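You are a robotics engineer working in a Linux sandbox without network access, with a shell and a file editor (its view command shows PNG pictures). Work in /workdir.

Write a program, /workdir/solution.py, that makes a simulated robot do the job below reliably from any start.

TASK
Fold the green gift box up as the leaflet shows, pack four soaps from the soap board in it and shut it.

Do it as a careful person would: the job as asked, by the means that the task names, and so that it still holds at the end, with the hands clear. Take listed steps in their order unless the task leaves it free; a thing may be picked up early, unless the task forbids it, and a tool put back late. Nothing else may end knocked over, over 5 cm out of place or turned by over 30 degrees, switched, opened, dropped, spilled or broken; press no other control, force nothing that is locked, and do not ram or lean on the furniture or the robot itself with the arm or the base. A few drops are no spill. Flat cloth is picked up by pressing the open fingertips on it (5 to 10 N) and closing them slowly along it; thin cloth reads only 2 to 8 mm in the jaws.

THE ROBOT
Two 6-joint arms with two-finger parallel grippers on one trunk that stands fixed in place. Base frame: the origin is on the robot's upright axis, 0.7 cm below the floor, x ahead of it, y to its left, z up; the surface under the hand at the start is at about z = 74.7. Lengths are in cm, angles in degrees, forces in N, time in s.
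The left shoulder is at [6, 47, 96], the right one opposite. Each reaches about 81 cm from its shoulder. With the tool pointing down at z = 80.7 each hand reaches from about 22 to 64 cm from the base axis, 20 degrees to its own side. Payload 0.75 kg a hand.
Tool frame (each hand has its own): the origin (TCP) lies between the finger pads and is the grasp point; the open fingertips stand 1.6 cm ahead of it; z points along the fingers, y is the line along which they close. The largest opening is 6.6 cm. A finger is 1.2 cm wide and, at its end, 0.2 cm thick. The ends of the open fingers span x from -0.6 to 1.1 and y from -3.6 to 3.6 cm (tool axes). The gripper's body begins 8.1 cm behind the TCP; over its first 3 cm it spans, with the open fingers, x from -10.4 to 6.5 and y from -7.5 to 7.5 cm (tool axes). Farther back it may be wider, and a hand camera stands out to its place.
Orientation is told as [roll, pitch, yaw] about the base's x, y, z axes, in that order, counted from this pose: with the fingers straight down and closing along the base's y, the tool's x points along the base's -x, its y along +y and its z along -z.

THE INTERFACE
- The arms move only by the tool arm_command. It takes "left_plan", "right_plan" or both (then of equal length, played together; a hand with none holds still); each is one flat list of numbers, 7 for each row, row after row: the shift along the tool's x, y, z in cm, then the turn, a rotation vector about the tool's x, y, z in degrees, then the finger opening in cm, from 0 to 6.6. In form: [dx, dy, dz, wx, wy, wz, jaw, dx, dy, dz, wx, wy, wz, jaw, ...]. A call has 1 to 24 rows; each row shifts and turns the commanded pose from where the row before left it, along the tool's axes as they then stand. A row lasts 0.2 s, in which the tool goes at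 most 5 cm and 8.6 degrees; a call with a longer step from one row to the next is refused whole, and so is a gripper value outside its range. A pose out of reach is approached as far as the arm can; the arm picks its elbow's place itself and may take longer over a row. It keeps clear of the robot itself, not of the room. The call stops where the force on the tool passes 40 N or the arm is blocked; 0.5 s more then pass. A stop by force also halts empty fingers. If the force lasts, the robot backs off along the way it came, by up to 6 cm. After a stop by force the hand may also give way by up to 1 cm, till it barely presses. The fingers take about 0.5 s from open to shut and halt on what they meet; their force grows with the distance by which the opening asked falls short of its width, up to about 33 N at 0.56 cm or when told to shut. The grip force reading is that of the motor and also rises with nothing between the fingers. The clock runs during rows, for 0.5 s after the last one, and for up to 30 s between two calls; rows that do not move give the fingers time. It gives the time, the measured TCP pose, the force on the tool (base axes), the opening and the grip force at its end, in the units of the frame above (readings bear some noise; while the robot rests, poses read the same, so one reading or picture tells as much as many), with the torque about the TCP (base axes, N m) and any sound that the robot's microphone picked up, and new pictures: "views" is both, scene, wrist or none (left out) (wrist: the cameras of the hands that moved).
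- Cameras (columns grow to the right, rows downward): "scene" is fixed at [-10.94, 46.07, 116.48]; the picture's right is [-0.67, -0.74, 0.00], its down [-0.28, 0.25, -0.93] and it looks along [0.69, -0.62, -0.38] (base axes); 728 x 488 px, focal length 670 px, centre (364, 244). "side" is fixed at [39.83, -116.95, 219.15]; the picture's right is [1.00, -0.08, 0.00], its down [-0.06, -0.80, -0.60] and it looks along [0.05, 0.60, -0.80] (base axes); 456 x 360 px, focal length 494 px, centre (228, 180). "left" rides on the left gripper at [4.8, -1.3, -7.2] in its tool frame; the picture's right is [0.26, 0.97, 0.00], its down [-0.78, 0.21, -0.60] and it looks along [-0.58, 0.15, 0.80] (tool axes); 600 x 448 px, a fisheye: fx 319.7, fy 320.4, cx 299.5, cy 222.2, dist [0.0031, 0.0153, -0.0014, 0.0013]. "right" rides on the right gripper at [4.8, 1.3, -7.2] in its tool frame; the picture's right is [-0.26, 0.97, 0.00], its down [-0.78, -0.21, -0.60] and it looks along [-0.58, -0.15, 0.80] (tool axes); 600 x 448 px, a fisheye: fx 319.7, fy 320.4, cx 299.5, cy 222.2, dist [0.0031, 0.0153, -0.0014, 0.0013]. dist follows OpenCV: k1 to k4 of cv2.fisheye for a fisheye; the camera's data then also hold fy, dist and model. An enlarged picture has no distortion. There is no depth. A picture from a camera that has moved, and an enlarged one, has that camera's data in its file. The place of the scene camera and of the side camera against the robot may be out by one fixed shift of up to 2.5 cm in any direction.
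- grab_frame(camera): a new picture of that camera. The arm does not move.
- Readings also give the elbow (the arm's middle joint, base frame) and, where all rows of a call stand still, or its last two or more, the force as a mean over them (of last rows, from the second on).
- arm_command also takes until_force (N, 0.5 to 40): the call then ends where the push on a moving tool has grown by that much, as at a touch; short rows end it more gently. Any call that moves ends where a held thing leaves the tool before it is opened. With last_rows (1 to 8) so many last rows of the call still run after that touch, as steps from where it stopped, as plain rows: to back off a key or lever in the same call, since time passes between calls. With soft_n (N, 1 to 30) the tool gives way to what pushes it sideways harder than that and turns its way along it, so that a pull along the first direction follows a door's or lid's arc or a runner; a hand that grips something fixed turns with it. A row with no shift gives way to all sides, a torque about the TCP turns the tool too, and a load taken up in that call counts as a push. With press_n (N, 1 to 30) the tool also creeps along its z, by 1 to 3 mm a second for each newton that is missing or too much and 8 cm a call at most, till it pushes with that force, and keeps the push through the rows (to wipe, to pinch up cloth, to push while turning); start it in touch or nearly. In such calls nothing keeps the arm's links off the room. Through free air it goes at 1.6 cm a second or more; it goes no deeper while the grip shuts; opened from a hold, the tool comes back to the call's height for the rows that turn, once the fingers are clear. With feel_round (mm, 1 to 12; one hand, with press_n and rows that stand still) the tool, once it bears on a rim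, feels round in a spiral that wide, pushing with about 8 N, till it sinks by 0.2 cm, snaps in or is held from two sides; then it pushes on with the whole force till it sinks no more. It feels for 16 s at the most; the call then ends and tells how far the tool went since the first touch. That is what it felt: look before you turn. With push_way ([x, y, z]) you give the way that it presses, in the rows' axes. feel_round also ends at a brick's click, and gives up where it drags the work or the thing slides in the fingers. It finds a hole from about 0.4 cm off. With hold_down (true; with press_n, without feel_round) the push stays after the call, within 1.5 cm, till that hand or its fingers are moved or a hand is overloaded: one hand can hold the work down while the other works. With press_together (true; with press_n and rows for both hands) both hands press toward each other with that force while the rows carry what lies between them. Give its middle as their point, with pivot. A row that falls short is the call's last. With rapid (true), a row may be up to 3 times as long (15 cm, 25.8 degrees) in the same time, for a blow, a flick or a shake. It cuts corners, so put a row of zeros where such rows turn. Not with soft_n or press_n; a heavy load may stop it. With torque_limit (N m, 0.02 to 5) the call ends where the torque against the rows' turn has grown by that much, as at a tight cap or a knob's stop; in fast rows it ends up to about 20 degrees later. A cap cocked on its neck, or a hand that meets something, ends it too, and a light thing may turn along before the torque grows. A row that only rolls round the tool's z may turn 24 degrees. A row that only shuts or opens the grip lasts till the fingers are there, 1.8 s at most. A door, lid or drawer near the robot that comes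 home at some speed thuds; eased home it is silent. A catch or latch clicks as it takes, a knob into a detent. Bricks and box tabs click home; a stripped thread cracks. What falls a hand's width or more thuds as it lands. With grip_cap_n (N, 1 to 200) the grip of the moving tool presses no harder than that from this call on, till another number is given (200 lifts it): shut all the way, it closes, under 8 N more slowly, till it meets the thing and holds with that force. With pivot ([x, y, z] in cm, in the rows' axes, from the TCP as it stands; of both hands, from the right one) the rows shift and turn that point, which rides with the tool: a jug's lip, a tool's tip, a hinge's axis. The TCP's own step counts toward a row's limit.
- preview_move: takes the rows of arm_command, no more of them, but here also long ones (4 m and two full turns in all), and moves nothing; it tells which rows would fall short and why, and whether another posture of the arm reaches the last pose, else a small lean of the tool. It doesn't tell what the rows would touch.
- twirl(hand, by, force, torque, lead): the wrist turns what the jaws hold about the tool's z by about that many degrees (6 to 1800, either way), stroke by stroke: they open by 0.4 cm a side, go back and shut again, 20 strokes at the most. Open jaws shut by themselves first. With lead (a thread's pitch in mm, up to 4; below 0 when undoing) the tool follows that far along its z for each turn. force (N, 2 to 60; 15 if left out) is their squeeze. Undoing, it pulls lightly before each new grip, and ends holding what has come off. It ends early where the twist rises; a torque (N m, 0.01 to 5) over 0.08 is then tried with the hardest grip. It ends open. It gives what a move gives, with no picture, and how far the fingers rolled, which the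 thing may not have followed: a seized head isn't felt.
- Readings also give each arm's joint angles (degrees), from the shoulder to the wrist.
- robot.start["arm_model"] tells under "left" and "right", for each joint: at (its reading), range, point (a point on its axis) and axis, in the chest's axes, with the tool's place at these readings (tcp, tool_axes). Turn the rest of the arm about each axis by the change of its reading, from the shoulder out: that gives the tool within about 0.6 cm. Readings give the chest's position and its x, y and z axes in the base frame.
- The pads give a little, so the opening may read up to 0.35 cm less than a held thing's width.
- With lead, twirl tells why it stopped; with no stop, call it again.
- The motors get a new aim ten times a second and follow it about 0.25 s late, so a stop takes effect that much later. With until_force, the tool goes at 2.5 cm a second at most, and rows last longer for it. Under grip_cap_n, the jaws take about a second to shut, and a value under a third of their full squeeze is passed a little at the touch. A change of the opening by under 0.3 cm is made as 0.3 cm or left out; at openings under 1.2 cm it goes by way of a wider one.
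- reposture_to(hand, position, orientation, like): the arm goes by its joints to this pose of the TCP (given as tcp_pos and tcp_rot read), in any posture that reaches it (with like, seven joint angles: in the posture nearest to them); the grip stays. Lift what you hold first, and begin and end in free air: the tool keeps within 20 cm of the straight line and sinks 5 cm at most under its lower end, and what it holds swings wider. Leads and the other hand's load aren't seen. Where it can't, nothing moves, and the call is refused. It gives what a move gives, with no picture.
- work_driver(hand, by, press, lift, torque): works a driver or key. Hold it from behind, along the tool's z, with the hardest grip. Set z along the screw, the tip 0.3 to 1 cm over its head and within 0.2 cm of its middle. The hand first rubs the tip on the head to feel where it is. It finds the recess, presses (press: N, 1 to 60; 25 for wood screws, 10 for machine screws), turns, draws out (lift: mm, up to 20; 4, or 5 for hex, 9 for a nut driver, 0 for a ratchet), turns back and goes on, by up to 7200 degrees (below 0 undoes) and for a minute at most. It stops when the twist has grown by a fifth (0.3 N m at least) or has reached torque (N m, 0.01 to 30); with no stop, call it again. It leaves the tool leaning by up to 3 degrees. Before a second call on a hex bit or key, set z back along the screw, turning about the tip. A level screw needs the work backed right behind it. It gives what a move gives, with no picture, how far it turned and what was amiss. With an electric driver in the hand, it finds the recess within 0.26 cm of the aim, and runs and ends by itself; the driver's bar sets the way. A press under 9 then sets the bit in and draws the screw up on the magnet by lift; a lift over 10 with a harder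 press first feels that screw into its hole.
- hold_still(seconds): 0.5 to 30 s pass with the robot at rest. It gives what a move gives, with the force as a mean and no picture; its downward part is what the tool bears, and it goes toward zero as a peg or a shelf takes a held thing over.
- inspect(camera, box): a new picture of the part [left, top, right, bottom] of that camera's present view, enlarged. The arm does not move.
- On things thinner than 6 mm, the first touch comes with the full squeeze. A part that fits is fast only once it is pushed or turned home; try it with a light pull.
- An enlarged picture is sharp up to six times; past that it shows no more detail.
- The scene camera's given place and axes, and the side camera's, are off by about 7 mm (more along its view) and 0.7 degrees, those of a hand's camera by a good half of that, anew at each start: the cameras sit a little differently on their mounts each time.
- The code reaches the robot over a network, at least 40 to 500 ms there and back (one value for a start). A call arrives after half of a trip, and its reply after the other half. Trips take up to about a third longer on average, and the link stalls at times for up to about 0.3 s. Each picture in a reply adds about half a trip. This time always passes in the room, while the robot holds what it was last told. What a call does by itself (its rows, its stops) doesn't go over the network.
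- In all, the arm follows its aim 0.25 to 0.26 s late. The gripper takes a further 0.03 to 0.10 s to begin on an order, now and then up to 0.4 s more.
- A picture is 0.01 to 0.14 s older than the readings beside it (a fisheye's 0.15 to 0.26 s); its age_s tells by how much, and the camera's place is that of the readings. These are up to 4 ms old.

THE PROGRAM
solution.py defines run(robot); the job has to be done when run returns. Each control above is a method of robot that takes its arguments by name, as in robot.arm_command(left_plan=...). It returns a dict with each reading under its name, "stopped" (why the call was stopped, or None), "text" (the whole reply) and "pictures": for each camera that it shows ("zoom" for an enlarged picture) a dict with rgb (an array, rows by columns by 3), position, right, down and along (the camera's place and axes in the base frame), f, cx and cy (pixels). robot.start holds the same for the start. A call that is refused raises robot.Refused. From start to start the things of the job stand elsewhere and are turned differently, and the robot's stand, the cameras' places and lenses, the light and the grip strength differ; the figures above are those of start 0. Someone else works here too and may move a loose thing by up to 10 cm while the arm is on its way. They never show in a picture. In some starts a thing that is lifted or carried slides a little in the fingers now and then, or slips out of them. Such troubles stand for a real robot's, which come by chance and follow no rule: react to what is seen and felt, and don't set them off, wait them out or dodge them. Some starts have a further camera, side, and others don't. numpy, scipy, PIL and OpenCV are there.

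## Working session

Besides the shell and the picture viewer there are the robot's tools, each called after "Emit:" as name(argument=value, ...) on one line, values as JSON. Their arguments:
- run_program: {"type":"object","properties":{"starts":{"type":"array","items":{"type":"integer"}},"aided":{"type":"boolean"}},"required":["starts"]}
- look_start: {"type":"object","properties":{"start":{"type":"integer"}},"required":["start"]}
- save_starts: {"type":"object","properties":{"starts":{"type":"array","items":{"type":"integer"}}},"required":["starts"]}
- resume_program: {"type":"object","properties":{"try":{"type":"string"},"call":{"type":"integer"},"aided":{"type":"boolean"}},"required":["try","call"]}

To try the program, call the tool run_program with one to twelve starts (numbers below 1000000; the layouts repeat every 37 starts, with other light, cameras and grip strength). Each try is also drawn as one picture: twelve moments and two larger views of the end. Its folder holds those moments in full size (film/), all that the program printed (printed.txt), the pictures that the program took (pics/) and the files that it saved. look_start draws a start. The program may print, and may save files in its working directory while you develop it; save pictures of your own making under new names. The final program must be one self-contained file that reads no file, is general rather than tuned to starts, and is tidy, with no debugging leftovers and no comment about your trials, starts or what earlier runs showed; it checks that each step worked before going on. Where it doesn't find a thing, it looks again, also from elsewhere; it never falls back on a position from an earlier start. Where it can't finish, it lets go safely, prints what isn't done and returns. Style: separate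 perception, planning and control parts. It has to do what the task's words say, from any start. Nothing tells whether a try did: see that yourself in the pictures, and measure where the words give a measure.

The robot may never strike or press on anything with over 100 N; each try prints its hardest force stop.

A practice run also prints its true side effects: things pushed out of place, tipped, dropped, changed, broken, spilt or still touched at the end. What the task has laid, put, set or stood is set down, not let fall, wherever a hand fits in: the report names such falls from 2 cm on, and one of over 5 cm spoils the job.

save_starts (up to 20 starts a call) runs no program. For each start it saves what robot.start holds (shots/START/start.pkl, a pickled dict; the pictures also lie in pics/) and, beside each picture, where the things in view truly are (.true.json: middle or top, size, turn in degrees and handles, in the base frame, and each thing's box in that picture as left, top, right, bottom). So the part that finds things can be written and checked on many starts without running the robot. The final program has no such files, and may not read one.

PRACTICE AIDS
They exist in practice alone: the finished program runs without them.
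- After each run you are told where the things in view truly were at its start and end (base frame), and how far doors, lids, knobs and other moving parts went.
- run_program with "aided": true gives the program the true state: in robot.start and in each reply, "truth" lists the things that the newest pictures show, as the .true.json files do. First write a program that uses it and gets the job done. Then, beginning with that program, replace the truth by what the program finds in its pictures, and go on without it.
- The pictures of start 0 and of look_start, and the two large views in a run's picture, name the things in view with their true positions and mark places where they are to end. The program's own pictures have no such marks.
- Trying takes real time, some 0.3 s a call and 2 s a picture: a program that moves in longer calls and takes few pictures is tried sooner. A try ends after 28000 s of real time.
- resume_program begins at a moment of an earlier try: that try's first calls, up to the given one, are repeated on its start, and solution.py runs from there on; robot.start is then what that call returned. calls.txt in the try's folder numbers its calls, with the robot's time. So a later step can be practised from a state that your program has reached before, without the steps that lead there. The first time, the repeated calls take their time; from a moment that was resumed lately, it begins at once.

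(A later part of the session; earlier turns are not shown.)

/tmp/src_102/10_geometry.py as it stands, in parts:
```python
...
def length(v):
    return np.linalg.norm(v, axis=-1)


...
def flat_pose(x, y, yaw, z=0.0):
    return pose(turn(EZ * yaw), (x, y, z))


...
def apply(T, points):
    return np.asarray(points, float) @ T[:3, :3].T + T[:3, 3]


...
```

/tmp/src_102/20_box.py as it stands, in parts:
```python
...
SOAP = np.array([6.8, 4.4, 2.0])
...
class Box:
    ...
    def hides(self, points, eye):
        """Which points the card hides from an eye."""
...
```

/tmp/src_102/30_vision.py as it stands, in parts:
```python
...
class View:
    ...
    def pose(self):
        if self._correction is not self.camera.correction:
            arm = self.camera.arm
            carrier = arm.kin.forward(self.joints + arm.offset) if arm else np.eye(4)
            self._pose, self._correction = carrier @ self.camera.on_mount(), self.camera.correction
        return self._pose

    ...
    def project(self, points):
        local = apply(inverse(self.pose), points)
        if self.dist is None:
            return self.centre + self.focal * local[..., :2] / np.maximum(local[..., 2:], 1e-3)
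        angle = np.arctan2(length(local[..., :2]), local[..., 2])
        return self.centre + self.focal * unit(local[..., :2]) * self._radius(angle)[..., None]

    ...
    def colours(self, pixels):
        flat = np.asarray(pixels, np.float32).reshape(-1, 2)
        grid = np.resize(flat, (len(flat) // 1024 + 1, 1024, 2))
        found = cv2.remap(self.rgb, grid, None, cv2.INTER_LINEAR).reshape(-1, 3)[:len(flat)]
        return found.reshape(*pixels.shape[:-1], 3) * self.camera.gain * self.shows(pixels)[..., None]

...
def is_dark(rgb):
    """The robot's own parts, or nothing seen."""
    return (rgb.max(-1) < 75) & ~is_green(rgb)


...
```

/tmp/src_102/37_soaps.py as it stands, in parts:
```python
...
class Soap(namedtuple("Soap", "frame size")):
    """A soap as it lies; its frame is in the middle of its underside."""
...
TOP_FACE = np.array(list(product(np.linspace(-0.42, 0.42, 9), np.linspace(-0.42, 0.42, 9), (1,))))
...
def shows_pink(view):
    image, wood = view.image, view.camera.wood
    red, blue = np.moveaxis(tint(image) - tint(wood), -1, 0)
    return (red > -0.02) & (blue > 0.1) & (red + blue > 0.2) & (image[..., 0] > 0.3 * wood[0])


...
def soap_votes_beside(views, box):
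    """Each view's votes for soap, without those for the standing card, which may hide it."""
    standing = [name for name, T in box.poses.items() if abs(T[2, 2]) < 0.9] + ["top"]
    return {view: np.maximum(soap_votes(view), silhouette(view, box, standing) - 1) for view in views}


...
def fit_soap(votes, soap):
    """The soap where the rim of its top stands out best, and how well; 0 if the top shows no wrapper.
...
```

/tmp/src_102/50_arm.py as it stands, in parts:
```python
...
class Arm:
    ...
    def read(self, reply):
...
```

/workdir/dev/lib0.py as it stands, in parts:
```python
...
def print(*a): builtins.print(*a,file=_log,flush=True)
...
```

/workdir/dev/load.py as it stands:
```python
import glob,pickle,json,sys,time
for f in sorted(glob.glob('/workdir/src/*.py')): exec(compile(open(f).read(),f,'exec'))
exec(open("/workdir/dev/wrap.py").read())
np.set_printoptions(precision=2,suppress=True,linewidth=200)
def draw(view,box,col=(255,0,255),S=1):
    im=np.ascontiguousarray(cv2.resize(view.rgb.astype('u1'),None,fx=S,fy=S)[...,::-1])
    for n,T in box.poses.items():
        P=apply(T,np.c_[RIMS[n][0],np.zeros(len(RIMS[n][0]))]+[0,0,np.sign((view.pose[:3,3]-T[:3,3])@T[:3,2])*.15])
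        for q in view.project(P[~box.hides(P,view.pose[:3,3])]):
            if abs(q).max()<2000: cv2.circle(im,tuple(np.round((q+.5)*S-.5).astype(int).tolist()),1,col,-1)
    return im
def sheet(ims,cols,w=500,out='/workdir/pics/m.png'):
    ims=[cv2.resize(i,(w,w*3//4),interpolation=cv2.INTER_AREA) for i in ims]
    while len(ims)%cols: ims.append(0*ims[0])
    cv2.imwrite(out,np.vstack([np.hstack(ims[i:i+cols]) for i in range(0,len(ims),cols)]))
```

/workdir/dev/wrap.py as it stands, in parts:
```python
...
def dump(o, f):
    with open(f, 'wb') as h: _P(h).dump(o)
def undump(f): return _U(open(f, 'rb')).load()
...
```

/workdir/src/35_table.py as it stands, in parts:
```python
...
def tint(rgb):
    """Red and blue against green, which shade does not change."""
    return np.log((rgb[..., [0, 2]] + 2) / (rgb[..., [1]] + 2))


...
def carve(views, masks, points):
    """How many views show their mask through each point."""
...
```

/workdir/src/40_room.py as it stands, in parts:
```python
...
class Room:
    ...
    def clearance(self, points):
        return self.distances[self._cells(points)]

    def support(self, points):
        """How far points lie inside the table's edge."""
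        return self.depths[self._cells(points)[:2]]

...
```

```bash
cd /workdir && awk '/STEP 13/{f=1} f' runs/103_start138/log.txt | grep -v "gap 6.6 /6.6" | head -90 | cut -c1-190
```

```text
STEP 13 928 pack the soaps [] real 3762
  929 r at [ -1.4 -36.1  30.3] e [-0.2 -0.1  0.2] F [ 1  0 -5] gap 6.61 /6.6 0.2 
  930 l at [-5.6 56.1 30.3] e [-0.2  0.2  0.2] F [ 6 -1  3] gap 6.58 /6.6 0.0 B=[32.6 -9.9 -3.5]
  931 l at [-2.9 49.9 30.1] e [ 0.2  0.  -0. ] F [-6  3 -4] gap 6.58 /6.6 0.2 
  933 l at [-2.5 39.9 30.1] e [ 0.1 -0.   0. ] F [-5  3 -3] gap 6.58 /6.6 0.2 B=[32.6 -9.9 -3.2]
  935 l at [-4.4 38.2 30.2] e [0.  0.1 0.2] F [ 6 -3  3] gap 6.58 /6.6 0.0 
  937 l at [ 0.1 22.1 30. ] e [-0.1 -0.1 -0. ] F [-8  8 -5] gap 6.58 /6.6 0.2 B=[32.6 -9.9 -3. ]
  939 l at [-5.5 21.5 29.9] e [ 0.1 -0.  -0.1] F [ 7 -7  5] gap 6.58 /6.6 0.1 
  943 l at [-5.6 56.1 30.3] e [-0.2  0.2  0.2] F [ 5 -1  3] gap 6.58 /6.6 0.0 B=[32.6 -9.9 -3.5]
  944 r at [  0.6 -29.8  30.1] e [ 0.   0.1 -0. ] F [-5 -3 -4] gap 6.61 /6.6 0.1 B=[32.6 -9.9 -3. ]
  946 r at [  0.2 -19.9  30. ] e [ 0.1  0.1 -0.1] F [-6 -4 -3] gap 6.61 /6.6 0.1 
  948 r at [ -1.8 -18.4  30.1] e [ 0.  -0.1  0. ] F [7 4 4] gap 6.61 /6.6 0.0 
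  950 r at [ 1.4 -2.  29.9] e [ 0.1  0.  -0.2] F [-6 -9 -6] gap 6.61 /6.6 0.0 B=[32.6 -9.9 -2.9]
  952 r at [-4.5 -1.8 29.8] e [ 0.1  0.1 -0.3] F [6 9 3] gap 6.61 /6.6 0.1 B=[32.6 -9.9 -3.2]
  956 r at [ -1.4 -36.   30.4] e [-0.3  0.   0.3] F [6 1 2] gap 6.61 /6.6 0.1 B=[32.6 -9.9 -3.5]
  959 l at [-5.4 -1.  17.1] e [-0.3 -0.1 -0. ] F [-4  8  0] gap 6.58 /6.6 0.2 B=[32.6 -9.9 -3.2]
  961 l at [-6.4  1.  13.8] e [-0.2 -0.  -0.2] F [-3  9  0] gap 6.58 /6.6 0.0 B=[32.6 -9.9 -3. ]
  962 l at [-4.9  1.3 15.4] e [-0.2  0.  -0.2] F [-2 11 -1] gap 6.58 /6.6 0.1 
  963 l at [-4.6 -0.2 18.7] e [-0.2 -0.1 -0.4] F [-2  9  0] gap 6.58 /6.6 0.0 B=[32.6 -9.9 -3.2]
  965 l at [ 7.8 42.5 27.7] e [ 0.1 -0.1 -0.1] F [ 7 -4  1] gap 6.58 /6.6 0.0 B=[32.6 -9.9 -3.5]
  966 l at [-5.5 55.8 30.1] e [-0.2 -0.1  0.1] F [ 6 -1  2] gap 6.58 /6.6 0.0 
  967 r at [  7.6 -13.9  22.2] e [-0.1  0.1 -0.2] F [-4 -6 -2] gap 6.61 /6.6 0.1 B=[32.6 -9.9 -3. ]
  968 r at [-1.5  5.3 15.6] e [-0.  -0.  -0.3] F [-2 -8  1] gap 6.61 /6.6 0.0 
  970 r at [-2.3 -3.6 12.2] e [-0.   0.1 -0.2] F [ 2  3 -3] gap 6.61 /6.6 0.0 B=[32.6 -9.9 -3.2]
  971 r at [-2.8 -2.  17.9] e [ 0.2  0.1 -0.4] F [ 3  4 -2] gap 6.61 /6.6 0.0 
  973 r at [ -1.5 -36.   30.3] e [-0.3  0.   0.2] F [5 2 3] gap 6.61 /6.6 0.1 B=[32.6 -9.9 -3.5]
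LOOK 975 [ 32.5 -10.   -2.5] [-0.1  0.2  1. ] 1s
SOAPS 975 [ 8.6 14.3  0.5 21.8][ 0.1  0.2 -0.2] [ 2.6 28.2  0.6 20.3][ 0.1  0.1 -0.1] [ 4.8 20.9  0.5 24.2][ 0.   0.1 -0.2] [-1.3 34.8  0.7 25.2][ 0.   0.1 -0. ] 4s
PREPARE 975
CARRY 975 right [42.  4. 75. 19.] [ 36. -13.  74.  -2.] {'flip': 1, 'lean': -24}
  976 r at [ 6.3 13.4  8.8] e [-0.  -0.  -0.5] F [ -4 -11   1] gap 5.99 /6.0 0.1 B=[32.6 -9.9 -3. ]
SOAP 977 right [ 0.   0.1  0.  -1. ] [ 0.1  0.2 -0.2] ev 0.40 was [ 0.1  0.2 -0.2]
  978 r at [ 8.4 14.4  3.4] e [-0.2  0.  -0.4] F [ -7 -11   2] gap 5.99 /6.0 0.0 
SOAP 979 right [-0.  -0.1  0.  -0. ] [ 0.1  0.2 -0.2] ev 0.38 was [ 0.1  0.2 -0.2]
  980 r at [ 8.5 14.2  1.9] e [-0.1 -0.2 -0.1] F [-3 -4  5] gap 5.96 /6.0 0.0 B=[ 32.6 -10.   -3. ]
  981 r at [ 8.5 14.3  1.6] e [-0.1 -0.   0.3] F [-3 -5  8] gap 5.94 /6.0 0.1 e-+=91
  982 r at [ 8.4 14.2  1. ] e [-0.2 -0.2 -0.3] F [-3 -5  4] gap 4.34 /0.0 10.4 e-+=90 B=[ 32.5 -10.   -3. ]
  983 r at [ 8.4 14.   7.4] e [-0.2 -0.3 -1.4] F [ 0 -2 -5] gap 4.34 /0.0 9.8 B=[ 32.5 -10.1  -2.7]
  984 r at [ 3.9 -3.3  8.5] e [-0.2 -0.  -0. ] F [0 1 2] gap 4.34 /0.0 10.5 
LOOK 987 [ 32.5 -10.2  -2.6] [-0.   0.   0.1] 0s
  988 r at [ 3.9 -3.3  8.4] e [-0.2 -0.  -0.1] F [ 2  4 -1] gap 4.34 /0.0 10.3 
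  989 r at [ 4.  -3.4  1.1] e [-0.1 -0.1  0.1] F [1 2 2] gap 4.34 /0.0 10.8 
  990 r at [ 4.  -3.3  1.1] e [-0.1 -0.   0.1] F [1 2 2] gap 5.24 /5.2 0.1 
  991 r at [ 4.1 -3.6  8.2] e [ 0.  -0.2 -0.3] F [ 0 -1 -5] gap 5.24 /5.2 0.1 
CARRY 991 left [38. 11. 75. 22.] [26.  6. 74.  0.] {'flip': -1, 'lean': 12}
  992 r at [ -1.3 -35.9  30.4] e [-0.1 -0.   0.3] F [6 1 3] gap 6.44 /6.6 0.0 B=[ 32.5 -10.1  -2.8]
  993 l at [ 7.2 36.1 20.2] e [-0.2  0.1 -0. ] F [-7  4 -2] gap 6.27 /6.2 0.1 
  994 l at [ 5.9 21.5  9.5] e [-0.1 -0.2 -0. ] F [-5  4  0] gap 5.99 /6.0 0.1 B=[ 32.5 -10.1  -2.6]
SOAP 995 left [-0.1 -0.   0.   1. ] [-0.1  0.1 -0.2] ev 0.39 was [ 0.   0.1 -0.2]
  996 l at [ 4.5 21.1  3.6] e [-0.1  0.  -0. ] F [ 2 -1  3] gap 5.99 /6.0 0.1 
SOAP 997 left [-0.1  0.   0.  -1. ] [-0.2  0.  -0.2] ev 0.00 was [-0.1  0.1 -0.2]
RECOVER 997 <run_path>.Upset: a soap is not where it should be
  998 l at [ 4.2 21.3  3.5] e [-0.3  0.2 -0.6] F [ 0  0 -3] gap 6.58 /6.6 0.0 
  999 l at [ 5.7 21.8 12.2] e [-0.1  0.  -0.8] F [-2  1 -5] gap 6.58 /6.6 0.1 
  1000 l at [ 3.4 46.3 27. ] e [ 0. -0. -0.] F [ 8 -2  2] gap 6.58 /6.6 0.1 B=[ 32.5 -10.1  -2.8]
  1001 l at [-5.4 55.9 30.3] e [-0.1 -0.1  0.2] F [7 0 3] gap 6.58 /6.6 0.1 
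  1002 l at [-27.4  10.7  22.5] e [ 0.1  0.1 -0. ] F [0 5 0] gap 6.58 /6.6 0.0 
  1003 l at [-27.4  10.7  22.5] e [ 0.1  0.1 -0. ] F [0 6 0] gap 6.58 /6.6 0.2 
  1005 l at [-6.3 16.8 27.4] e [ 0.1 -0.  -0.2] F [ 4 -5  0] gap 6.58 /6.6 0.1 B=[ 32.5 -10.1  -2.6]
  1007 l at [-0.7 17.1 21.9] e [-0.1 -0.1 -0.3] F [-5 10 -3] gap 6.58 /6.6 0.0 
  1008 l at [ 0.9 16.9 23.3] e [-0.1 -0.1 -0.2] F [-3  2 -1] gap 6.58 /6.6 0.0 
  1010 l at [-5.3 56.  30.2] e [-0.1 -0.   0.2] F [6 0 4] gap 6.58 /6.6 0.0 B=[ 32.5 -10.1  -2.8]
  1011 r at [ -3.8 -17.2  21.2] e [ 0.  -0.1  0.1] F [0 0 4] gap 6.44 /6.6 0.1 
  1012 r at [-10.4 -10.2  19.2] e [-0.1 -0.1  0.1] F [ 0 -1  2] gap 6.44 /6.6 0.0 B=[ 32.5 -10.1  -2.9]
  1014 r at [ -1.6 -35.9  28.2] e [-0.1 -0.   0.2] F [ 1  1 -5] gap 6.44 /6.6 0.1 B=[ 32.5 -10.1  -2.8]
  1015 r at [ -3.  -39.1  31.2] e [-0.  -0.   0.3] F [ 1  1 -4] gap 6.44 /6.6 0.0 
  1017 r at [-0.4 -3.3 20.2] e [-0.1 -0.1 -0.2] F [-5 -7 -1] gap 6.44 /6.6 0.0 
  1018 r at [-0.4 -3.3 20.2] e [-0.1 -0.1 -0.2] F [-5 -8 -2] gap 6.44 /6.6 0.1 
  1020 r at [ -1.2 -35.9  30.4] e [-0.  -0.   0.3] F [7 1 3] gap 6.44 /6.6 0.1 
LOOK 1022 [ 32.5 -10.2  -2.6] [-0.   0.1  0.2] 1s
  1023 l at [-2.9 50.  30. ] e [ 0.  -0.1 -0. ] F [-4  1 -4] gap 6.58 /6.6 0.2 
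  1025 l at [-2.6 39.9 30. ] e [-0.1 -0.2 -0.1] F [-4  4 -4] gap 6.58 /6.6 0.1 
  1027 l at [-4.3 38.3 30.1] e [-0. -0.  0.] F [ 4 -3  1] gap 6.58 /6.6 0.0 
  1029 l at [ 0.1 22.3 29.9] e [-0.2 -0.1 -0.1] F [-6  7 -6] gap 6.58 /6.6 0.0 B=[ 32.5 -10.1  -2.6]
  1031 l at [-5.4 21.7 29.8] e [ 0.1 -0.1 -0.3] F [ 7 -8  4] gap 6.58 /6.6 0.0 B=[ 32.5 -10.1  -2.7]
  1035 l at [-5.5 55.9 30.3] e [-0.3 -0.1  0.3] F [6 0 3] gap 6.58 /6.6 0.1 B=[ 32.5 -10.1  -2.8]
  1036 r at [  0.6 -29.8  30.1] e [ 0.  -0.1  0. ] F [-6 -2 -4] gap 6.44 /6.6 0.1 
  1038 r at [  0.2 -19.9  30.1] e [ 0.  -0.1  0. ] F [-6 -4 -5] gap 6.44 /6.6 0.2 
  1040 r at [ -1.8 -18.3  30.2] e [-0.  -0.2  0.2] F [6 5 3] gap 6.44 /6.6 0.0 
  1042 r at [ 1.3 -1.9 29.6] e [-0.1 -0.1 -0.5] F [-5 -9 -5] gap 6.44 /6.6 0.0 B=[ 32.5 -10.1  -2.6]
  1044 r at [-4.3 -1.6 29.7] e [ 0.2  0.1 -0.3] F [6 8 2] gap 6.44 /6.6 0.1 B=[ 32.5 -10.1  -2.8]
  1048 r at [ -1.2 -35.8  30.3] e [-0.1  0.   0.2] F [7 1 4] gap 6.44 /6.6 0.0 
  1051 l at [-3.4  1.1 18.6] e [-0.1  0.  -0.5] F [-7 10 -1] gap 6.58 /6.6 0.0 B=[ 32.5 -10.1  -2.7]
  1053 l at [-2.9  5.4 11.2] e [-0.  -0.  -0.5] F [  6 -10   0] gap 6.58 /6.6 0.0 
  1054 l at [-2.1  2.9 14.6] e [-0.   0.1 -1.1] F [  2 -12  -1] gap 6.58 /6.6 0.0 
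  1055 l at [-2.1  2.9 14.6] e [-0.   0.1 -1.1] F [  3 -11  -2] gap 6.58 /6.6 0.1 
  1057 l at [ 7.6 43.  26.9] e [ 0.  -0.2  0. ] F [ 6 -4  2] gap 6.58 /6.6 0.0 B=[ 32.5 -10.1  -2.8]
  1058 l at [-5.4 55.9 30.3] e [-0.2 -0.1  0.2] F [6 0 3] gap 6.58 /6.6 0.1 
  1059 r at [  6.3 -14.2  21.8] e [-0.1 -0.1  0.1] F [1 0 3] gap 6.44 /6.6 0.0 
  1060 r at [ 1.2 -6.5 19.6] e [-0.1 -0.1 -0.1] F [ 0 -1  3] gap 6.44 /6.6 0.0 
```

```bash
cd /workdir && cat dev/close.py; echo ----; cat dev/sv.py; echo ----; cat dev/soap9.py; echo ---; grep -n "soaps\|sv" dev/t_job.py dev/wrap.py | cut -c1-260; grep -h "^SOAP\|^RECOVER\|^CARRY" runs/103_start138/log.txt | cut -c1-130 | sed -n 8,50p; grep -h "^SOAPS" runs/103_start107/log.txt | cut -c1-200
```

```text
exec(open('/workdir/dev/load.py').read())
R=[];rng=np.random.default_rng(0)
for f in sorted(sum([glob.glob(f'runs/{g}*/soaps*.pkl') for g in sys.argv[1:]],[])):
    V,b,S,T=undump(f);v=V[0];votes=soap_votes_beside(V,b);pk=shows_pink(v)
    for k in range(3):
        s0=S[0] if k==0 else S[0].placed(S[0].frame@flat_pose(rng.uniform(-8,8),rng.uniform(-5,5),rng.uniform(-20,20)))
        s,ev=fit_soap(votes,s0);top=apply(s.frame,TOP_FACE*s.size)
        w,o,p=(carve(V,[m],top).mean() for m in (votes[v]==1,votes[v]==-1,pk))
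        c=rim_contrast(V,s.frame[None],s.size,np.linspace(.1,.47,3))[0]
        R.append((f[5:],k,c,w,o,p,ev,np.dot(separation(s.frame,s0.frame),[1,.1]),np.dot(separation(s.frame,S[0].frame),[1,.1])))
pickle.dump(R,open('/tmp/R.pkl','wb'))
A=np.array([r[1:] for r in R]);t=(A[:,0]==0)
print(t.sum(),'c w o p ev');print(np.percentile(A[t,1:6],[0,2,5,10,50,90,100],axis=0))
for r in R:
    if r[1]==0 and (r[6]<.25 or r[4]>.12): print(r[0],np.array(r[2:]))
print('synthetic, kept near the false place')
F=A[(A[:,0]>0)&(A[:,6]<3)&(A[:,7]>1)];print(len(F));print(F[np.argsort(-F[:,1])][:15,1:])
----
exec(open('/workdir/dev/load.py').read())
# python3 dev/sv.py RUN N [view indices] : soap survey views with found (magenta) and true (yellow) soaps
d=glob.glob('/workdir/runs/%s*'%sys.argv[1])[0]
V,box,room,truth=undump(d+'/sv%04d.pkl'%int(sys.argv[2]));S=find_soaps(V,room,box);ims=[]
print('true',[(t['centre'].round(1),t['yaw']) for t in truth]);print('found',[xyy(s.frame).round(1) for s in S])
for k in sys.argv[3:]:
    v=V[int(k)];im=np.ascontiguousarray(v.rgb.astype('u1')[...,::-1])
    for s in S: cv2.polylines(im,[cv2.convexHull(v.project(s.corners()).astype('i4'))],1,(255,0,255))
    for t in truth: cv2.circle(im,tuple(v.project(t['centre']).astype(int).tolist()),4,(0,255,255),-1)
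    ims.append(im)
if ims: sheet(ims,min(3,len(ims)),450)
----
exec(open('/workdir/dev/load.py').read())
d=glob.glob('runs/'+sys.argv[1])[0];c=undump(d+'/cell.pkl')[0];V,box,room,T=undump(sorted(glob.glob(d+'/sv*.pkl'))[-1])
P=Planner(room,{h:a.kin for h,a in c.arms.items()});S=find_soaps(V,room,box);slots,loose=sort_soaps(S,box,set(SLOTS));s=loose[0];print(xyy(s.frame),slots)
things=box.surface(1.2)
print(len(P.relay_spots(box,[],[]))/12,[(x.hand,xyy(x.place).round(),x.choice) for x in P.carries(s,slots[0],box,[],[])])
---
dev/t_job.py:41:    t = [apply(JOB.W, x['centre']) for x in SPY.soaps] if hasattr(JOB, 'W') else []
dev/t_job.py:44:_find = find_soaps
dev/t_job.py:45:def find_soaps(views, room, box):
dev/t_job.py:47:    if hasattr(JOB, 'W'): dump((views, box, JOB.cell.room, [dict(centre=apply(JOB.W, x['centre']), yaw=x['yaw']) for x in SPY.soaps]), 'sv%04d.pkl' % SPY.n)
dev/t_job.py:55:        dump((VIEWS, s.box, [r or soap], SPY.soaps), 'soaps%04d.pkl' % SPY.n)
dev/wrap.py:34:        s.robot, s.start, s.Refused, s.n, s.folds, s.frame, s.tilt, s.soaps = robot, robot.start, robot.Refused, 0, {}, None, 0, []
dev/wrap.py:44:            s.soaps = [t for t in r['truth'] if t['name'] == 'soap'] or s.soaps
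SOAP 995 left [-0.1 -0.   0.   1. ] [-0.1  0.1 -0.2] ev 0.39 was [ 0.   0.1 -0.2]
SOAP 997 left [-0.1  0.   0.  -1. ] [-0.2  0.  -0.2] ev 0.00 was [-0.1  0.1 -0.2]
RECOVER 997 <run_path>.Upset: a soap is not where it should be
SOAPS 1067 [ 2.5 28.4  0.6 20.3][ 0.1  0.1 -0.1] [ 4.8 21.2  0.4 24.1][-0.   0.2 -0.3] [-1.3 35.   0.6 24.7][ 0.   0.1 -0.1] 4s
CARRY 1067 left [38. 11. 75. 22.] [26.  6. 74.  0.] {'flip': -1, 'lean': 12}
SOAP 1070 left [-0.3 -0.   0.   1. ] [-0.3  0.1 -0.3] ev 0.39 was [-0.   0.2 -0.3]
SOAP 1072 left [-0.1 -0.1  0.  -1. ] [-0.4 -0.  -0.3] ev 0.00 was [-0.3  0.1 -0.3]
RECOVER 1072 <run_path>.Upset: a soap is not where it should be
SOAPS 1140 [ 4.8 21.2  0.4 23.7][ 0.   0.2 -0.3] [-1.3 35.1  0.6 26.3][ 0.   0.2 -0.1] [ 2.5 28.5  0.5 20.8][ 0.   0.2 -0.2] 5s
CARRY 1140 left [38. 11. 75. 21.] [26.  6. 74.  0.] {'flip': -1, 'lean': 12}
SOAP 1143 left [-0.4 -0.   0.   1. ] [-0.3  0.1 -0.3] ev 0.39 was [ 0.   0.2 -0.3]
SOAP 1145 left [ 0.  -0.1  0.  -1. ] [-0.3  0.  -0.3] ev 0.00 was [-0.3  0.1 -0.3]
RECOVER 1145 <run_path>.Upset: a soap is not where it should be
SOAPS 1213 [-1.2 35.1  0.5 25.8][ 0.2  0.1 -0.2] [ 4.9 21.1  0.4 25.4][ 0.1  0.1 -0.3] [ 2.5 28.4  0.6 20.8][ 0.1  0.  -0.1] 4s
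CARRY 1213 left [38. 11. 75. 23.] [26.  6. 74.  0.] {'flip': -1, 'lean': 12}
SOAP 1216 left [-0.4  0.1  0.  -0. ] [-0.3  0.  -0.3] ev 0.39 was [ 0.1  0.1 -0.3]
SOAP 1218 left [ 0.  0.  0. -1.] [-0.3  0.  -0.3] ev 0.00 was [-0.3  0.  -0.3]
RECOVER 1218 <run_path>.Upset: a soap is not where it should be
SOAPS 1290 [ 4.9 21.2  0.5 24.1][ 0.1  0.2 -0.2] [ 2.6 28.5  0.5 20.8][ 0.1  0.1 -0.2] [-1.2 35.1  0.5 26.4][ 0.1  0.1 -0.2] 3s
CARRY 1290 left [38. 11. 75. 22.] [26.  6. 74.  0.] {'flip': -1, 'lean': 12}
SOAP 1293 left [-0.1 -0.   0.   1. ] [-0.   0.1 -0.2] ev 0.39 was [ 0.1  0.2 -0.2]
SOAP 1295 left [-0.1  0.   0.   0. ] [-0.1  0.1 -0.2] ev 0.00 was [-0.   0.1 -0.2]
RECOVER 1295 <run_path>.Upset: a soap is not where it should be
SOAPS 1365 [ 4.8 21.3  0.3 24.9][ 0.1  0.3 -0.3] [-1.3 35.2  0.5 26.1][ 0.1  0.3 -0.2] [ 2.5 28.6  0.5 20.9][ 0.   0.3 -0.2] 5s
CARRY 1365 left [38. 11. 75. 22.] [26.  6. 74.  0.] {'flip': -1, 'lean': 12}
SOAP 1368 left [-0.3 -0.1  0.  -0. ] [-0.2  0.1 -0.3] ev 0.39 was [ 0.1  0.3 -0.3]
SOAP 1370 left [-0.1  0.   0.  -0. ] [-0.3  0.1 -0.3] ev 0.00 was [-0.2  0.1 -0.3]
RECOVER 1370 <run_path>.Upset: a soap is not where it should be
SOAPS 1441 [ 2.6 28.3  0.7 20.5][ 0.1  0.1 -0. ] [ 4.8 21.   0.6 23.7][ 0.   0.1 -0.1] [-1.2 34.9  0.6 26.3][ 0.2  0.  -0. ] 5s
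CARRY 1441 left [38. 11. 75. 21.] [26.  6. 74.  0.] {'flip': -1, 'lean': 12}
SOAP 1444 left [-0.1  0.   0.   1. ] [-0.1  0.1 -0.1] ev 0.38 was [ 0.   0.1 -0.1]
SOAP 1446 left [-0.   0.1  0.  -0. ] [-0.1  0.1 -0.1] ev 0.33 was [-0.1  0.1 -0.1]
RECOVER 1450 <run_path>.Upset: the soap has slipped out
SOAPS 1520 [ 4.5 21.5  0.5 25.3][ 0.1  0.1 -0.2] [-1.3 35.1  0.5 25.3][ 0.1  0.1 -0.2] [ 2.5 28.4  0.5 19.8][ 0.   0.1 -0.2] 5s
CARRY 1520 left [38. 11. 75. 23.] [26.  6. 74.  0.] {'flip': -1, 'lean': 12}
SOAP 1523 left [-0.2  0.1  0.   1. ] [-0.2  0.1 -0.2] ev 0.39 was [ 0.1  0.1 -0.2]
SOAP 1525 left [-0.1 -0.1  0.  -1. ] [-0.2 -0.  -0.2] ev 0.36 was [-0.2  0.1 -0.2]
RECOVER 1529 <run_path>.Upset: the soap has slipped out
SOAPS 1600 [ 4.5 21.6  0.5 26.3][ 0.1  0.2 -0.2] [-1.3 35.1  0.6 25.3][ 0.1  0.2 -0.1] [ 2.5 28.5  0.6 20.8][ 0.1  0.2 -0.1] 5s
CARRY 1600 left [38. 11. 75. 24.] [26.  6. 74.  0.] {'flip': -1, 'lean': 12}
SOAP 1603 left [-0.2 -0.1  0.  -0. ] [-0.1  0.1 -0.2] ev 0.39 was [ 0.1  0.2 -0.2]
SOAP 1605 left [-0.1  0.   0.  -0. ] [-0.2  0.  -0.2] ev 0.00 was [-0.1  0.1 -0.2]
RECOVER 1605 <run_path>.Upset: a soap is not where it should be
SOAPS 30 [ -6.6  41.6   0.8 130.3] [-17.8  31.3   0.7 128.8] [-23.   25.7   0.7 133.6] [-11.6  35.9   0.7 132.1] 4s
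SOAPS 78 [-17.8  31.4   0.7 129. ] [-22.9  25.8   0.7 133.2] [-11.6  35.8   0.7 132.5] [ -6.5  41.5   0.7 129.7] 9s
SOAPS 822 [ -0.5  15.2   0.7 111.2][-0.2 -0.   0.1] [  6.3  18.6   0.7 106.7][-0.2  0.1  0.1] [ 20.5  23.7   0.6 107.9][-0.4  0.1  0. ] [ 13.7  20.3   0.7 111.2][-0.3  0.1  0.1] 5s
SOAPS 921 [ 4.  -3.2  0.1  2.1][-0.  -0.1  0. ] [  2.3  27.6   0.6 106.5][-0.2 -0.1 -0. ] [ 19.6  35.5   0.6 108.1][-0.3  0.  -0.1] [ 12.7  32.2   0.6 111.5][-0.3 -0.  -0. ] 6s
SOAPS 1043 [ 3.8  2.3  0.4 -0.9][-0.2 -0.1  0.3] [ 3.9 -3.4  0.2  2.5][-0.1 -0.   0.1] 4s
SOAPS 1088 [ 4.  -3.4  0.1  1.2][ 0. -0.  0.] [3.9 2.4 0.3 0. ][-0.1 -0.1  0.2] 4s
SOAPS 1127 [ 3.9  2.3  0.4 -1.9][-0.1 -0.   0.3] [ 4.  -3.4  0.2  3.5][-0.   0.   0.1] 5s
```

```bash
cd /workdir && grep -A7 "^SOAP 1446\|^SOAP 1525" runs/103_start138/log.txt | cut -c1-170; cat > dev/x.py <<'P'
exec(open('/workdir/dev/load.py').read())
ims=[]
def pair(v,vote):
    a=np.ascontiguousarray(v.rgb.astype('u1')[...,::-1]);m=np.zeros_like(a);m[vote==1]=255;m[vote==0]=90;m[shows_pink(v)]=(200,100,255);return [a,m]
V,b,S,T=undump('runs/103_start138/soaps0997.pkl');ims+=pair(V[0],soap_votes_beside(V,b)[V[0]])
top=apply(S[0].frame,TOP_FACE*S[0].size);print(V[0].camera.wood,np.percentile(V[0].colours(V[0].project(top)),[10,50,90],axis=0))
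V,box,room,truth=undump('runs/103_start107/sv1043.pkl');votes=soap_votes_beside(V,box)
for t in truth:
    s=Soap(flat_pose(*t['centre'][:2],t['yaw'],t['centre'][2]-1),SOAP);top=apply(s.frame,TOP_FACE*s.size)
    print(t['centre'],[(k,round(carve([v],[votes[v]==1],top).mean(),1),round(carve([v],[votes[v]==-1],top).mean(),1)) for k,v in enumerate(V) if carve([v],[votes[v]!=0],top).any()].__repr__().replace('np.float64',''),fit_soap(votes,s)[1])
for k in (9,len(V)-2,len(V)-1): ims+=pair(V[k],votes[V[k]])
sheet(ims,4,350)
P
timeout 200 python3 dev/x.py
```

```text
SOAP 1446 left [-0.   0.1  0.  -0. ] [-0.1  0.1 -0.1] ev 0.33 was [-0.1  0.1 -0.1]
  1447 l at [ 4.6 21.1  2. ] e [-0.1  0.  -0. ] F [ 2 -1  2] gap 6.08 /6.0 0.1 
  1448 l at [ 4.5 21.2  1.3] e [-0.2  0.1 -0.1] F [ 1 -1  3] gap 6.08 /6.0 0.1 
  1449 l at [ 4.5 21.2  1.1] e [-0.1  0.2 -0.2] F [-2  3  3] gap 4.34 /0.0 10.6 
1450   !! ['stopped in row 5 (left hand): the held thing left the tool; the commanded pose is now the measured one']
  1450 l at [ 4.5 21.2  7.9] e [0. 0. 0.] F [ 4 -2  1] gap 1.37 /0.0 0.0 
RECOVER 1450 <run_path>.Upset: the soap has slipped out
  1451 l at [ 4.4 21.3  8. ] e [-0.1  0.1 -0.5] F [-2  0 -4] gap 6.58 /6.6 0.0 
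--
SOAP 1525 left [-0.1 -0.1  0.  -1. ] [-0.2 -0.  -0.2] ev 0.36 was [-0.2  0.1 -0.2]
  1526 l at [ 4.1 21.4  1.7] e [-0.1  0.  -0.2] F [ 1 -1  3] gap 5.99 /6.0 0.1 
  1527 l at [ 4.1 21.4  1.1] e [-0.2  0.  -0.1] F [ 2 -1  3] gap 5.99 /6.0 0.1 
  1528 l at [ 4.1 21.4  1. ] e [-0.2 -0.  -0.2] F [ 2 -2  3] gap 4.34 /0.0 10.6 
1529   !! ['stopped in row 5 (left hand): the held thing left the tool; the commanded pose is now the measured one']
  1529 l at [ 4.2 21.3  7.9] e [0. 0. 0.] F [-3  3  0] gap 1.96 /0.0 0.1 
RECOVER 1529 <run_path>.Upset: the soap has slipped out
  1530 l at [ 4.1 21.5  8. ] e [-0.1  0.1 -0.4] F [-3  2 -4] gap 6.61 /6.6 0.0 
[180.25 162.15 136.29] [[136.61 111.55 102.59]
 [166.29 172.65 161.09]
 [183.61 187.6  175.93]]
[ 39.02 -23.82  75.33] [(2, (1.0), (0.0)), (3, (0.2), (0.0)), (5, (0.8), (0.1)), (6, (1.0), (0.0)), (7, (1.0), (0.0)), (8, (1.0), (0.0)), (9, (0.7), (0.0)), (10, (1.0), (0.0)), (11, (1.0), (0.0)), (12, (0.8), (0.2)), (13, (0.8), (0.2)), (14, (0.9), (0.1))] 0.39068176746368405
[ 30.92 -23.97  75.33] [(2, (0.1), (0.7)), (3, (0.3), (0.7)), (6, (0.5), (0.5)), (7, (0.5), (0.5)), (8, (0.6), (0.4)), (9, (0.4), (0.6)), (10, (0.9), (0.0)), (11, (1.0), (0.0)), (12, (0.2), (0.8)), (13, (0.5), (0.5)), (14, (0.4), (0.6))] 0.0
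[ 38.96 -18.02  75.33] [(2, (0.4), (0.2)), (3, (0.3), (0.1)), (5, (0.2), (0.0)), (6, (1.0), (0.0)), (7, (1.0), (0.0)), (8, (1.0), (0.0)), (9, (1.0), (0.0)), (11, (1.0), (0.0)), (12, (0.7), (0.3)), (13, (1.0), (0.0)), (14, (0.7), (0.3))] 0.3988477569685346
[ 30.86 -18.06  75.33] [(2, (0.0), (0.5)), (3, (0.2), (0.8)), (6, (0.4), (0.6)), (7, (0.5), (0.5)), (8, (0.5), (0.5)), (9, (0.5), (0.5)), (11, (0.9), (0.0)), (12, (0.3), (0.7)), (13, (0.6), (0.4)), (14, (0.3), (0.7))] 0.0
```

View /workdir/pics/m.png

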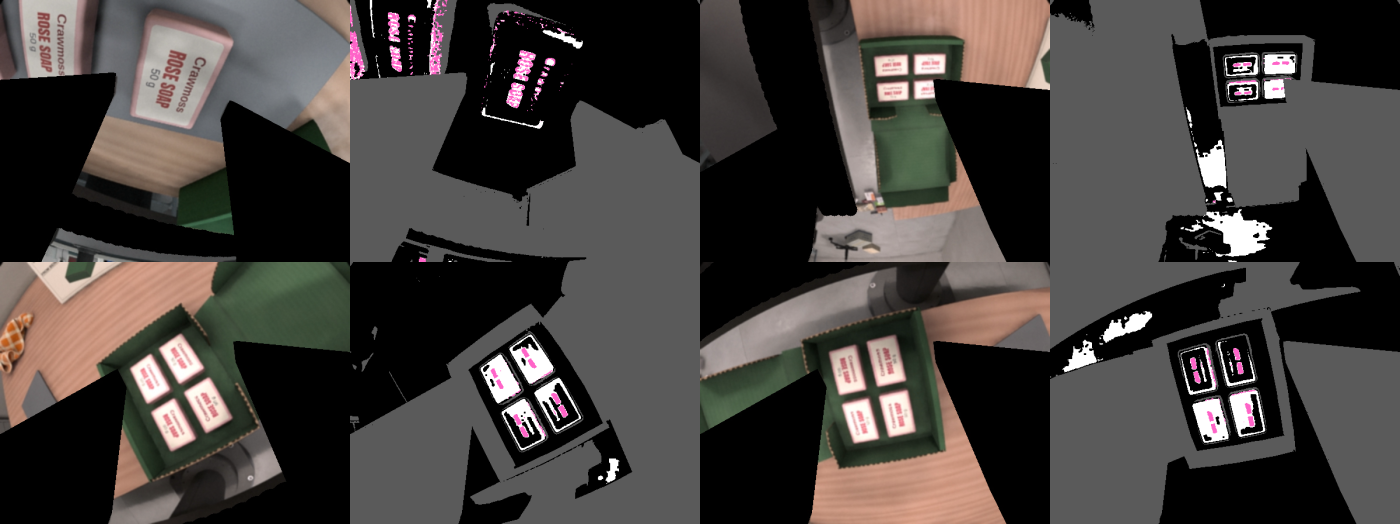

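```bash
cd /workdir && sed -n 1,110p src/30_vision.py; cat > dev/col2.py <<'P'
exec(open('/workdir/dev/load.py').read())
LAB=np.array([(x,y,1) for x in np.linspace(-.38,.38,9) for y in(-.33,.33)]+[(x,y,1) for x in(-.39,.39) for y in np.linspace(-.3,.3,5)])
TXT=np.array([(x,y,1) for x in np.linspace(-.28,.28,15) for y in(-.05,0,.05)])
out={}
for d in sorted(sum([glob.glob(f'runs/{g}_*') for g in('095','096','102','103')],[])):
    fs=sorted(glob.glob(d+'/sv*.pkl'));D={k:[] for k in('lab','txt','wood','board','labin')}
    for f in fs[:1]+fs[1:][-1:]:
        V,box,room,truth=undump(f)
        for v in V:
            if v.size[0]!=600: continue
            w=v.camera.wood
            def feat(P):
                P=P[~box.hides(P,v.pose[:3,3])];c=v.colours(v.project(P));c=c[~is_dark(c)]
                return np.c_[tint(c)-tint(w),c[:,0]/w[0],c[:,2]/w[2]]
            for t in truth:
                F=flat_pose(*t['centre'][:2],t['yaw'],t['centre'][2]-1);inb=length(t['centre'][:2]-box.frame[:2,3])<9
                D['labin' if inb else 'lab'].append(feat(apply(F,LAB*SOAP)));D['txt'].append(feat(apply(F,TXT*SOAP)))
                if not inb and abs(v.pose[:2,3]-F[:2,3]).max()<12: D['board'].append(feat(apply(F,[(x,y,0) for x in(-4.7,4.7) for y in(-1,0,1)])))
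            G=np.array(list(product(range(22,65,3),range(-45,35,3),[room.table+.01])));G=G[(room.clearance(G)>4)&(room.support(G)>3)&(length(G-box.frame[:3,3])>16)]
            D['wood'].append(feat(G));W=tint(w/v.camera.gain)
    if fs: out[d[5:]]={k:np.vstack(x) if x else np.zeros((1,4)) for k,x in D.items()}|{'W':W}
pickle.dump(out,open('/tmp/col2.pkl','wb'))
P
timeout 550 python3 dev/col2.py
```

```text
# ======================================================================================
# Perception: cameras
# ======================================================================================

class Camera:
    """A camera's mount, with the corrections that calibration has found.

    The first six corrections shift and turn the camera on its mount; the last six are
    the offsets of the joint encoders of the arm that carries it.
    """

    def __init__(self, picture, arm=None):
        axes = np.array([picture[k] for k in ("right", "down", "along")]).T
        given = pose(Rotation.from_matrix(axes).as_matrix(), picture["position"])
        self.arm = arm
        self.mount = inverse(arm.reading) @ given if arm else given
        self.gain, self.wood = np.ones(3, np.float32), np.array([150, 135, 105])
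        self.correction = self.usual = np.zeros(12)
        self.doubt = np.array([0.3] * 6 + [0.7, 0.5, 0.5, 2.5, 2.5, 2.5] if arm else [1.5] * 3 + [0.6] * 9)

    def on_mount(self):
        return self.mount @ pose(turn(self.correction[3:6]), self.correction[:3])

    def correct(self, correction):
        self.correction = correction
        if self.arm:
            self.arm.offset = correction[6:]

    def settle(self):
        """End the calibration. The joint offsets stay free to follow the arm's flex from look to look."""
        self.usual = self.correction
        self.doubt = np.array([0.01] * 6 + [0.25] * 6 if self.arm else [0.04] * 12)


class View:
    """One picture, with the lens and the place from which it was taken."""

    def __init__(self, camera, picture):
        self.camera = camera
        self.joints = camera.arm.joints.copy() if camera.arm else None
        self.focal = np.array([picture["f"], picture.get("fy", picture["f"])])
        self.size = np.array(picture["rgb"].shape[1::-1])
        self.dist = picture["dist"] if picture.get("model") == "fisheye" else None
        self.centre = np.array([picture["cx"], picture["cy"]]) - (0.5 if self.dist is None else 0)
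        self.rgb = cv2.GaussianBlur(np.asarray(picture["rgb"], np.float32), (0, 0), 0.8)
        self._pose = self._correction = None

    @property
    def pose(self):
        if self._correction is not self.camera.correction:
            arm = self.camera.arm
            carrier = arm.kin.forward(self.joints + arm.offset) if arm else np.eye(4)
            self._pose, self._correction = carrier @ self.camera.on_mount(), self.camera.correction
        return self._pose

    @property
    def image(self):
        """The picture without the camera's colour cast."""
        return self.rgb * self.camera.gain

    def scale(self, point):
        """Pixels to a cm at a point."""
        return self.focal[0] / length(point - self.pose[:3, 3])

    def blot(self, centres, radius):
        """Black out balls that stand in the way."""
        centres = centres[apply(inverse(self.pose), centres)[:, 2] > radius]
        for centre, pixel in zip(centres, np.clip(self.project(centres), -9999, 9999)):
            cv2.circle(self.rgb, (int(pixel[0]), int(pixel[1])), int(radius * self.scale(centre)), (0, 0, 0), -1)

    def blot_finger(self, points):
        """Black out a convex body right before the lens."""
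        pixels = np.clip(self.project(points), -9999, 9999).astype(np.int32)
        cv2.fillConvexPoly(self.rgb, cv2.convexHull(pixels), (0, 0, 0))

    def _radius(self, angle):
        return angle * np.polyval([*self.dist[::-1], 1], angle ** 2)

    def project(self, points):
        local = apply(inverse(self.pose), points)
        if self.dist is None:
            return self.centre + self.focal * local[..., :2] / np.maximum(local[..., 2:], 1e-3)
        angle = np.arctan2(length(local[..., :2]), local[..., 2])
        return self.centre + self.focal * unit(local[..., :2]) * self._radius(angle)[..., None]

    def shows(self, pixels, margin=2):
        inside = ((pixels > margin) & (pixels < self.size - 1 - margin)).all(-1)
        return inside & (length((pixels - self.centre) / self.focal) < 1.08)

    def colours(self, pixels):
        flat = np.asarray(pixels, np.float32).reshape(-1, 2)
        grid = np.resize(flat, (len(flat) // 1024 + 1, 1024, 2))
        found = cv2.remap(self.rgb, grid, None, cv2.INTER_LINEAR).reshape(-1, 3)[:len(flat)]
        return found.reshape(*pixels.shape[:-1], 3) * self.camera.gain * self.shows(pixels)[..., None]

    def sensitivity(self, points, slopes):
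        """How measures with these slopes at these points change with the camera's corrections."""
        T = self.pose
        columns = np.zeros((len(points), 12))
        columns[:, :3] = slopes @ T[:3, :3]
        columns[:, 3:6] = np.radians(np.cross(points - T[:3, 3], slopes)) @ T[:3, :3]
        if self.camera.arm:
            kin, q = self.camera.arm.kin, self.joints + self.camera.arm.offset
            levers = np.radians(np.cross(points - kin.forward(q)[:3, 3], slopes))
            columns[:, 6:] = np.c_[slopes, levers] @ kin.jacobian(q)
        return -columns


def is_green(rgb):
    r, g, b = np.moveaxis(rgb, -1, 0)
```

```bash
cd /workdir && ls -la /tmp/col2.pkl && sed -n 108,120p src/30_vision.py && python3 - <<'P'
import pickle,numpy as np
np.set_printoptions(precision=2,suppress=True,linewidth=200,floatmode='fixed')
O=pickle.load(open('/tmp/col2.pkl','rb'))
def pc(x,q): return np.percentile(x,q) if len(x) else np.full(len(q),np.nan)
print('start woodtint | lab: blue10 pale10,50 | labin blue10 pale10 | wood pale 90,98 | board pale50 | Bbright: lab10,50 wood95 board50,90')
rows=[]
for k,D in O.items():
    p=lambda n:D[n][:,1]-D[n][:,0]
    rows.append((pc(p('lab'),[50])[0],k[9:],np.r_[D['W'],pc(D['lab'][:,1],[10]),pc(p('lab'),[10,50]),pc(D['labin'][:,1],[10]),pc(p('labin'),[10]),pc(p('wood'),[90,98]),pc(p('board'),[50]),pc(D['lab'][:,3],[10,50]),pc(D['wood'][:,3],[95]),pc(D['board'][:,3],[50,90])]))
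rows.sort(key=lambda r:r[0])
for r in rows[:12]+rows[-3:]: print(r[1].rjust(4),r[2])
A=np.array([r[2] for r in rows]);print(np.nanpercentile(A,[0,10,50,90,100],axis=0))
P
```

```text
-rw-r--r-- 1 agent agent 9158585 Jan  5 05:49 /tmp/col2.pkl

def is_green(rgb):
    r, g, b = np.moveaxis(rgb, -1, 0)
    return (g - r > 0.1 * (g + r + 30)) & (g - b > 0.04 * (g + b))


def is_dark(rgb):
    """The robot's own parts, or nothing seen."""
    return (rgb.max(-1) < 75) & ~is_green(rgb)


# ======================================================================================
# Perception: the box
start woodtint | lab: blue10 pale10,50 | labin blue10 pale10 | wood pale 90,98 | board pale50 | Bbright: lab10,50 wood95 board50,90
  98 [ 0.10 -0.11  0.05  0.12  0.14  0.05  0.11  0.01  0.02  0.37  1.49  1.54  1.20  0.83  1.02]
 113 [ 0.16 -0.04  0.09  0.20  0.22  0.09  0.20  0.01  0.03  0.45  1.41  1.51  1.11  0.83  0.94]
 138 [ 0.21 -0.13  0.12  0.23  0.26  0.09  0.24  0.01  0.02  0.36  1.47  1.56  1.14  0.85  0.98]
  75 [ 0.13 -0.20  0.13  0.27  0.27  0.13  0.27  0.02  0.04  0.43  1.77  1.78  1.18  1.15  1.36]
 120 [ 0.21 -0.17  0.10  0.26  0.27  0.11  0.26  0.04  0.08  0.00  1.49  1.61  1.09  0.00  0.00]
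  79 [ 0.06 -0.16  0.16  0.25  0.28  0.14  0.25  0.02  0.04  0.34  1.62  1.73  1.20  1.03  1.19]
  81 [ 0.11 -0.21  0.13  0.26  0.28  0.13  0.25  0.02  0.04  0.40  2.16  2.28  1.19  0.99  1.11]
 109 [ 0.08 -0.13  0.17  0.26  0.28  0.18  0.27  0.02  0.05  0.00  1.27  1.36  1.14  0.00  0.00]
 109 [ 0.08 -0.13  0.18  0.27  0.29  0.17  0.26  0.02  0.04  0.00  1.25  1.37  1.16  0.00  0.00]
 111 [ 0.14 -0.24  0.16  0.25  0.29  0.15  0.27  0.02  0.04  0.44  1.85  2.04  1.14  1.00  1.11]
  93 [ 0.23 -0.12  0.13  0.22  0.29  0.12  0.28  0.02  0.04  0.46  1.44  1.72  1.19  0.88  0.93]
  78 [ 0.11 -0.15  0.15  0.25  0.29  0.14  0.26  0.03  0.04  0.37  1.39  1.56  1.20  0.87  1.04]
 104 [ 0.21 -0.29  0.23  0.43  0.48  0.20  0.42  0.03  0.07  0.53  1.93  2.06  1.10  0.93  1.12]
  95 [ 0.01 -0.58  0.37  0.43  0.51  0.39  0.46  0.03  0.07  0.00  1.53  1.77  1.14  0.00  0.00]
  80 [ 0.06 -0.47  0.40  0.48  0.52  0.40  0.51  0.07  0.10  0.63  1.73  1.96  1.15  1.02  1.18]
[[-0.02 -0.58  0.05  0.12  0.14  0.05  0.11  0.01  0.02  0.00  1.25  1.36  1.06  0.00  0.00]
 [ 0.03 -0.39  0.12  0.25  0.27  0.12  0.26  0.01  0.03  0.00  1.40  1.54  1.09  0.00  0.00]
 [ 0.12 -0.27  0.23  0.30  0.34  0.22  0.31  0.03  0.05  0.45  1.63  1.79  1.14  0.95  1.10]
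 [ 0.21 -0.13  0.35  0.43  0.46  0.34  0.42  0.05  0.09  0.58  1.95  2.09  1.19  1.12  1.28]
 [ 0.29 -0.04  0.40  0.48  0.52  0.40  0.51  0.07  0.14  0.63  2.26  2.43  1.20  1.26  1.55]]
```

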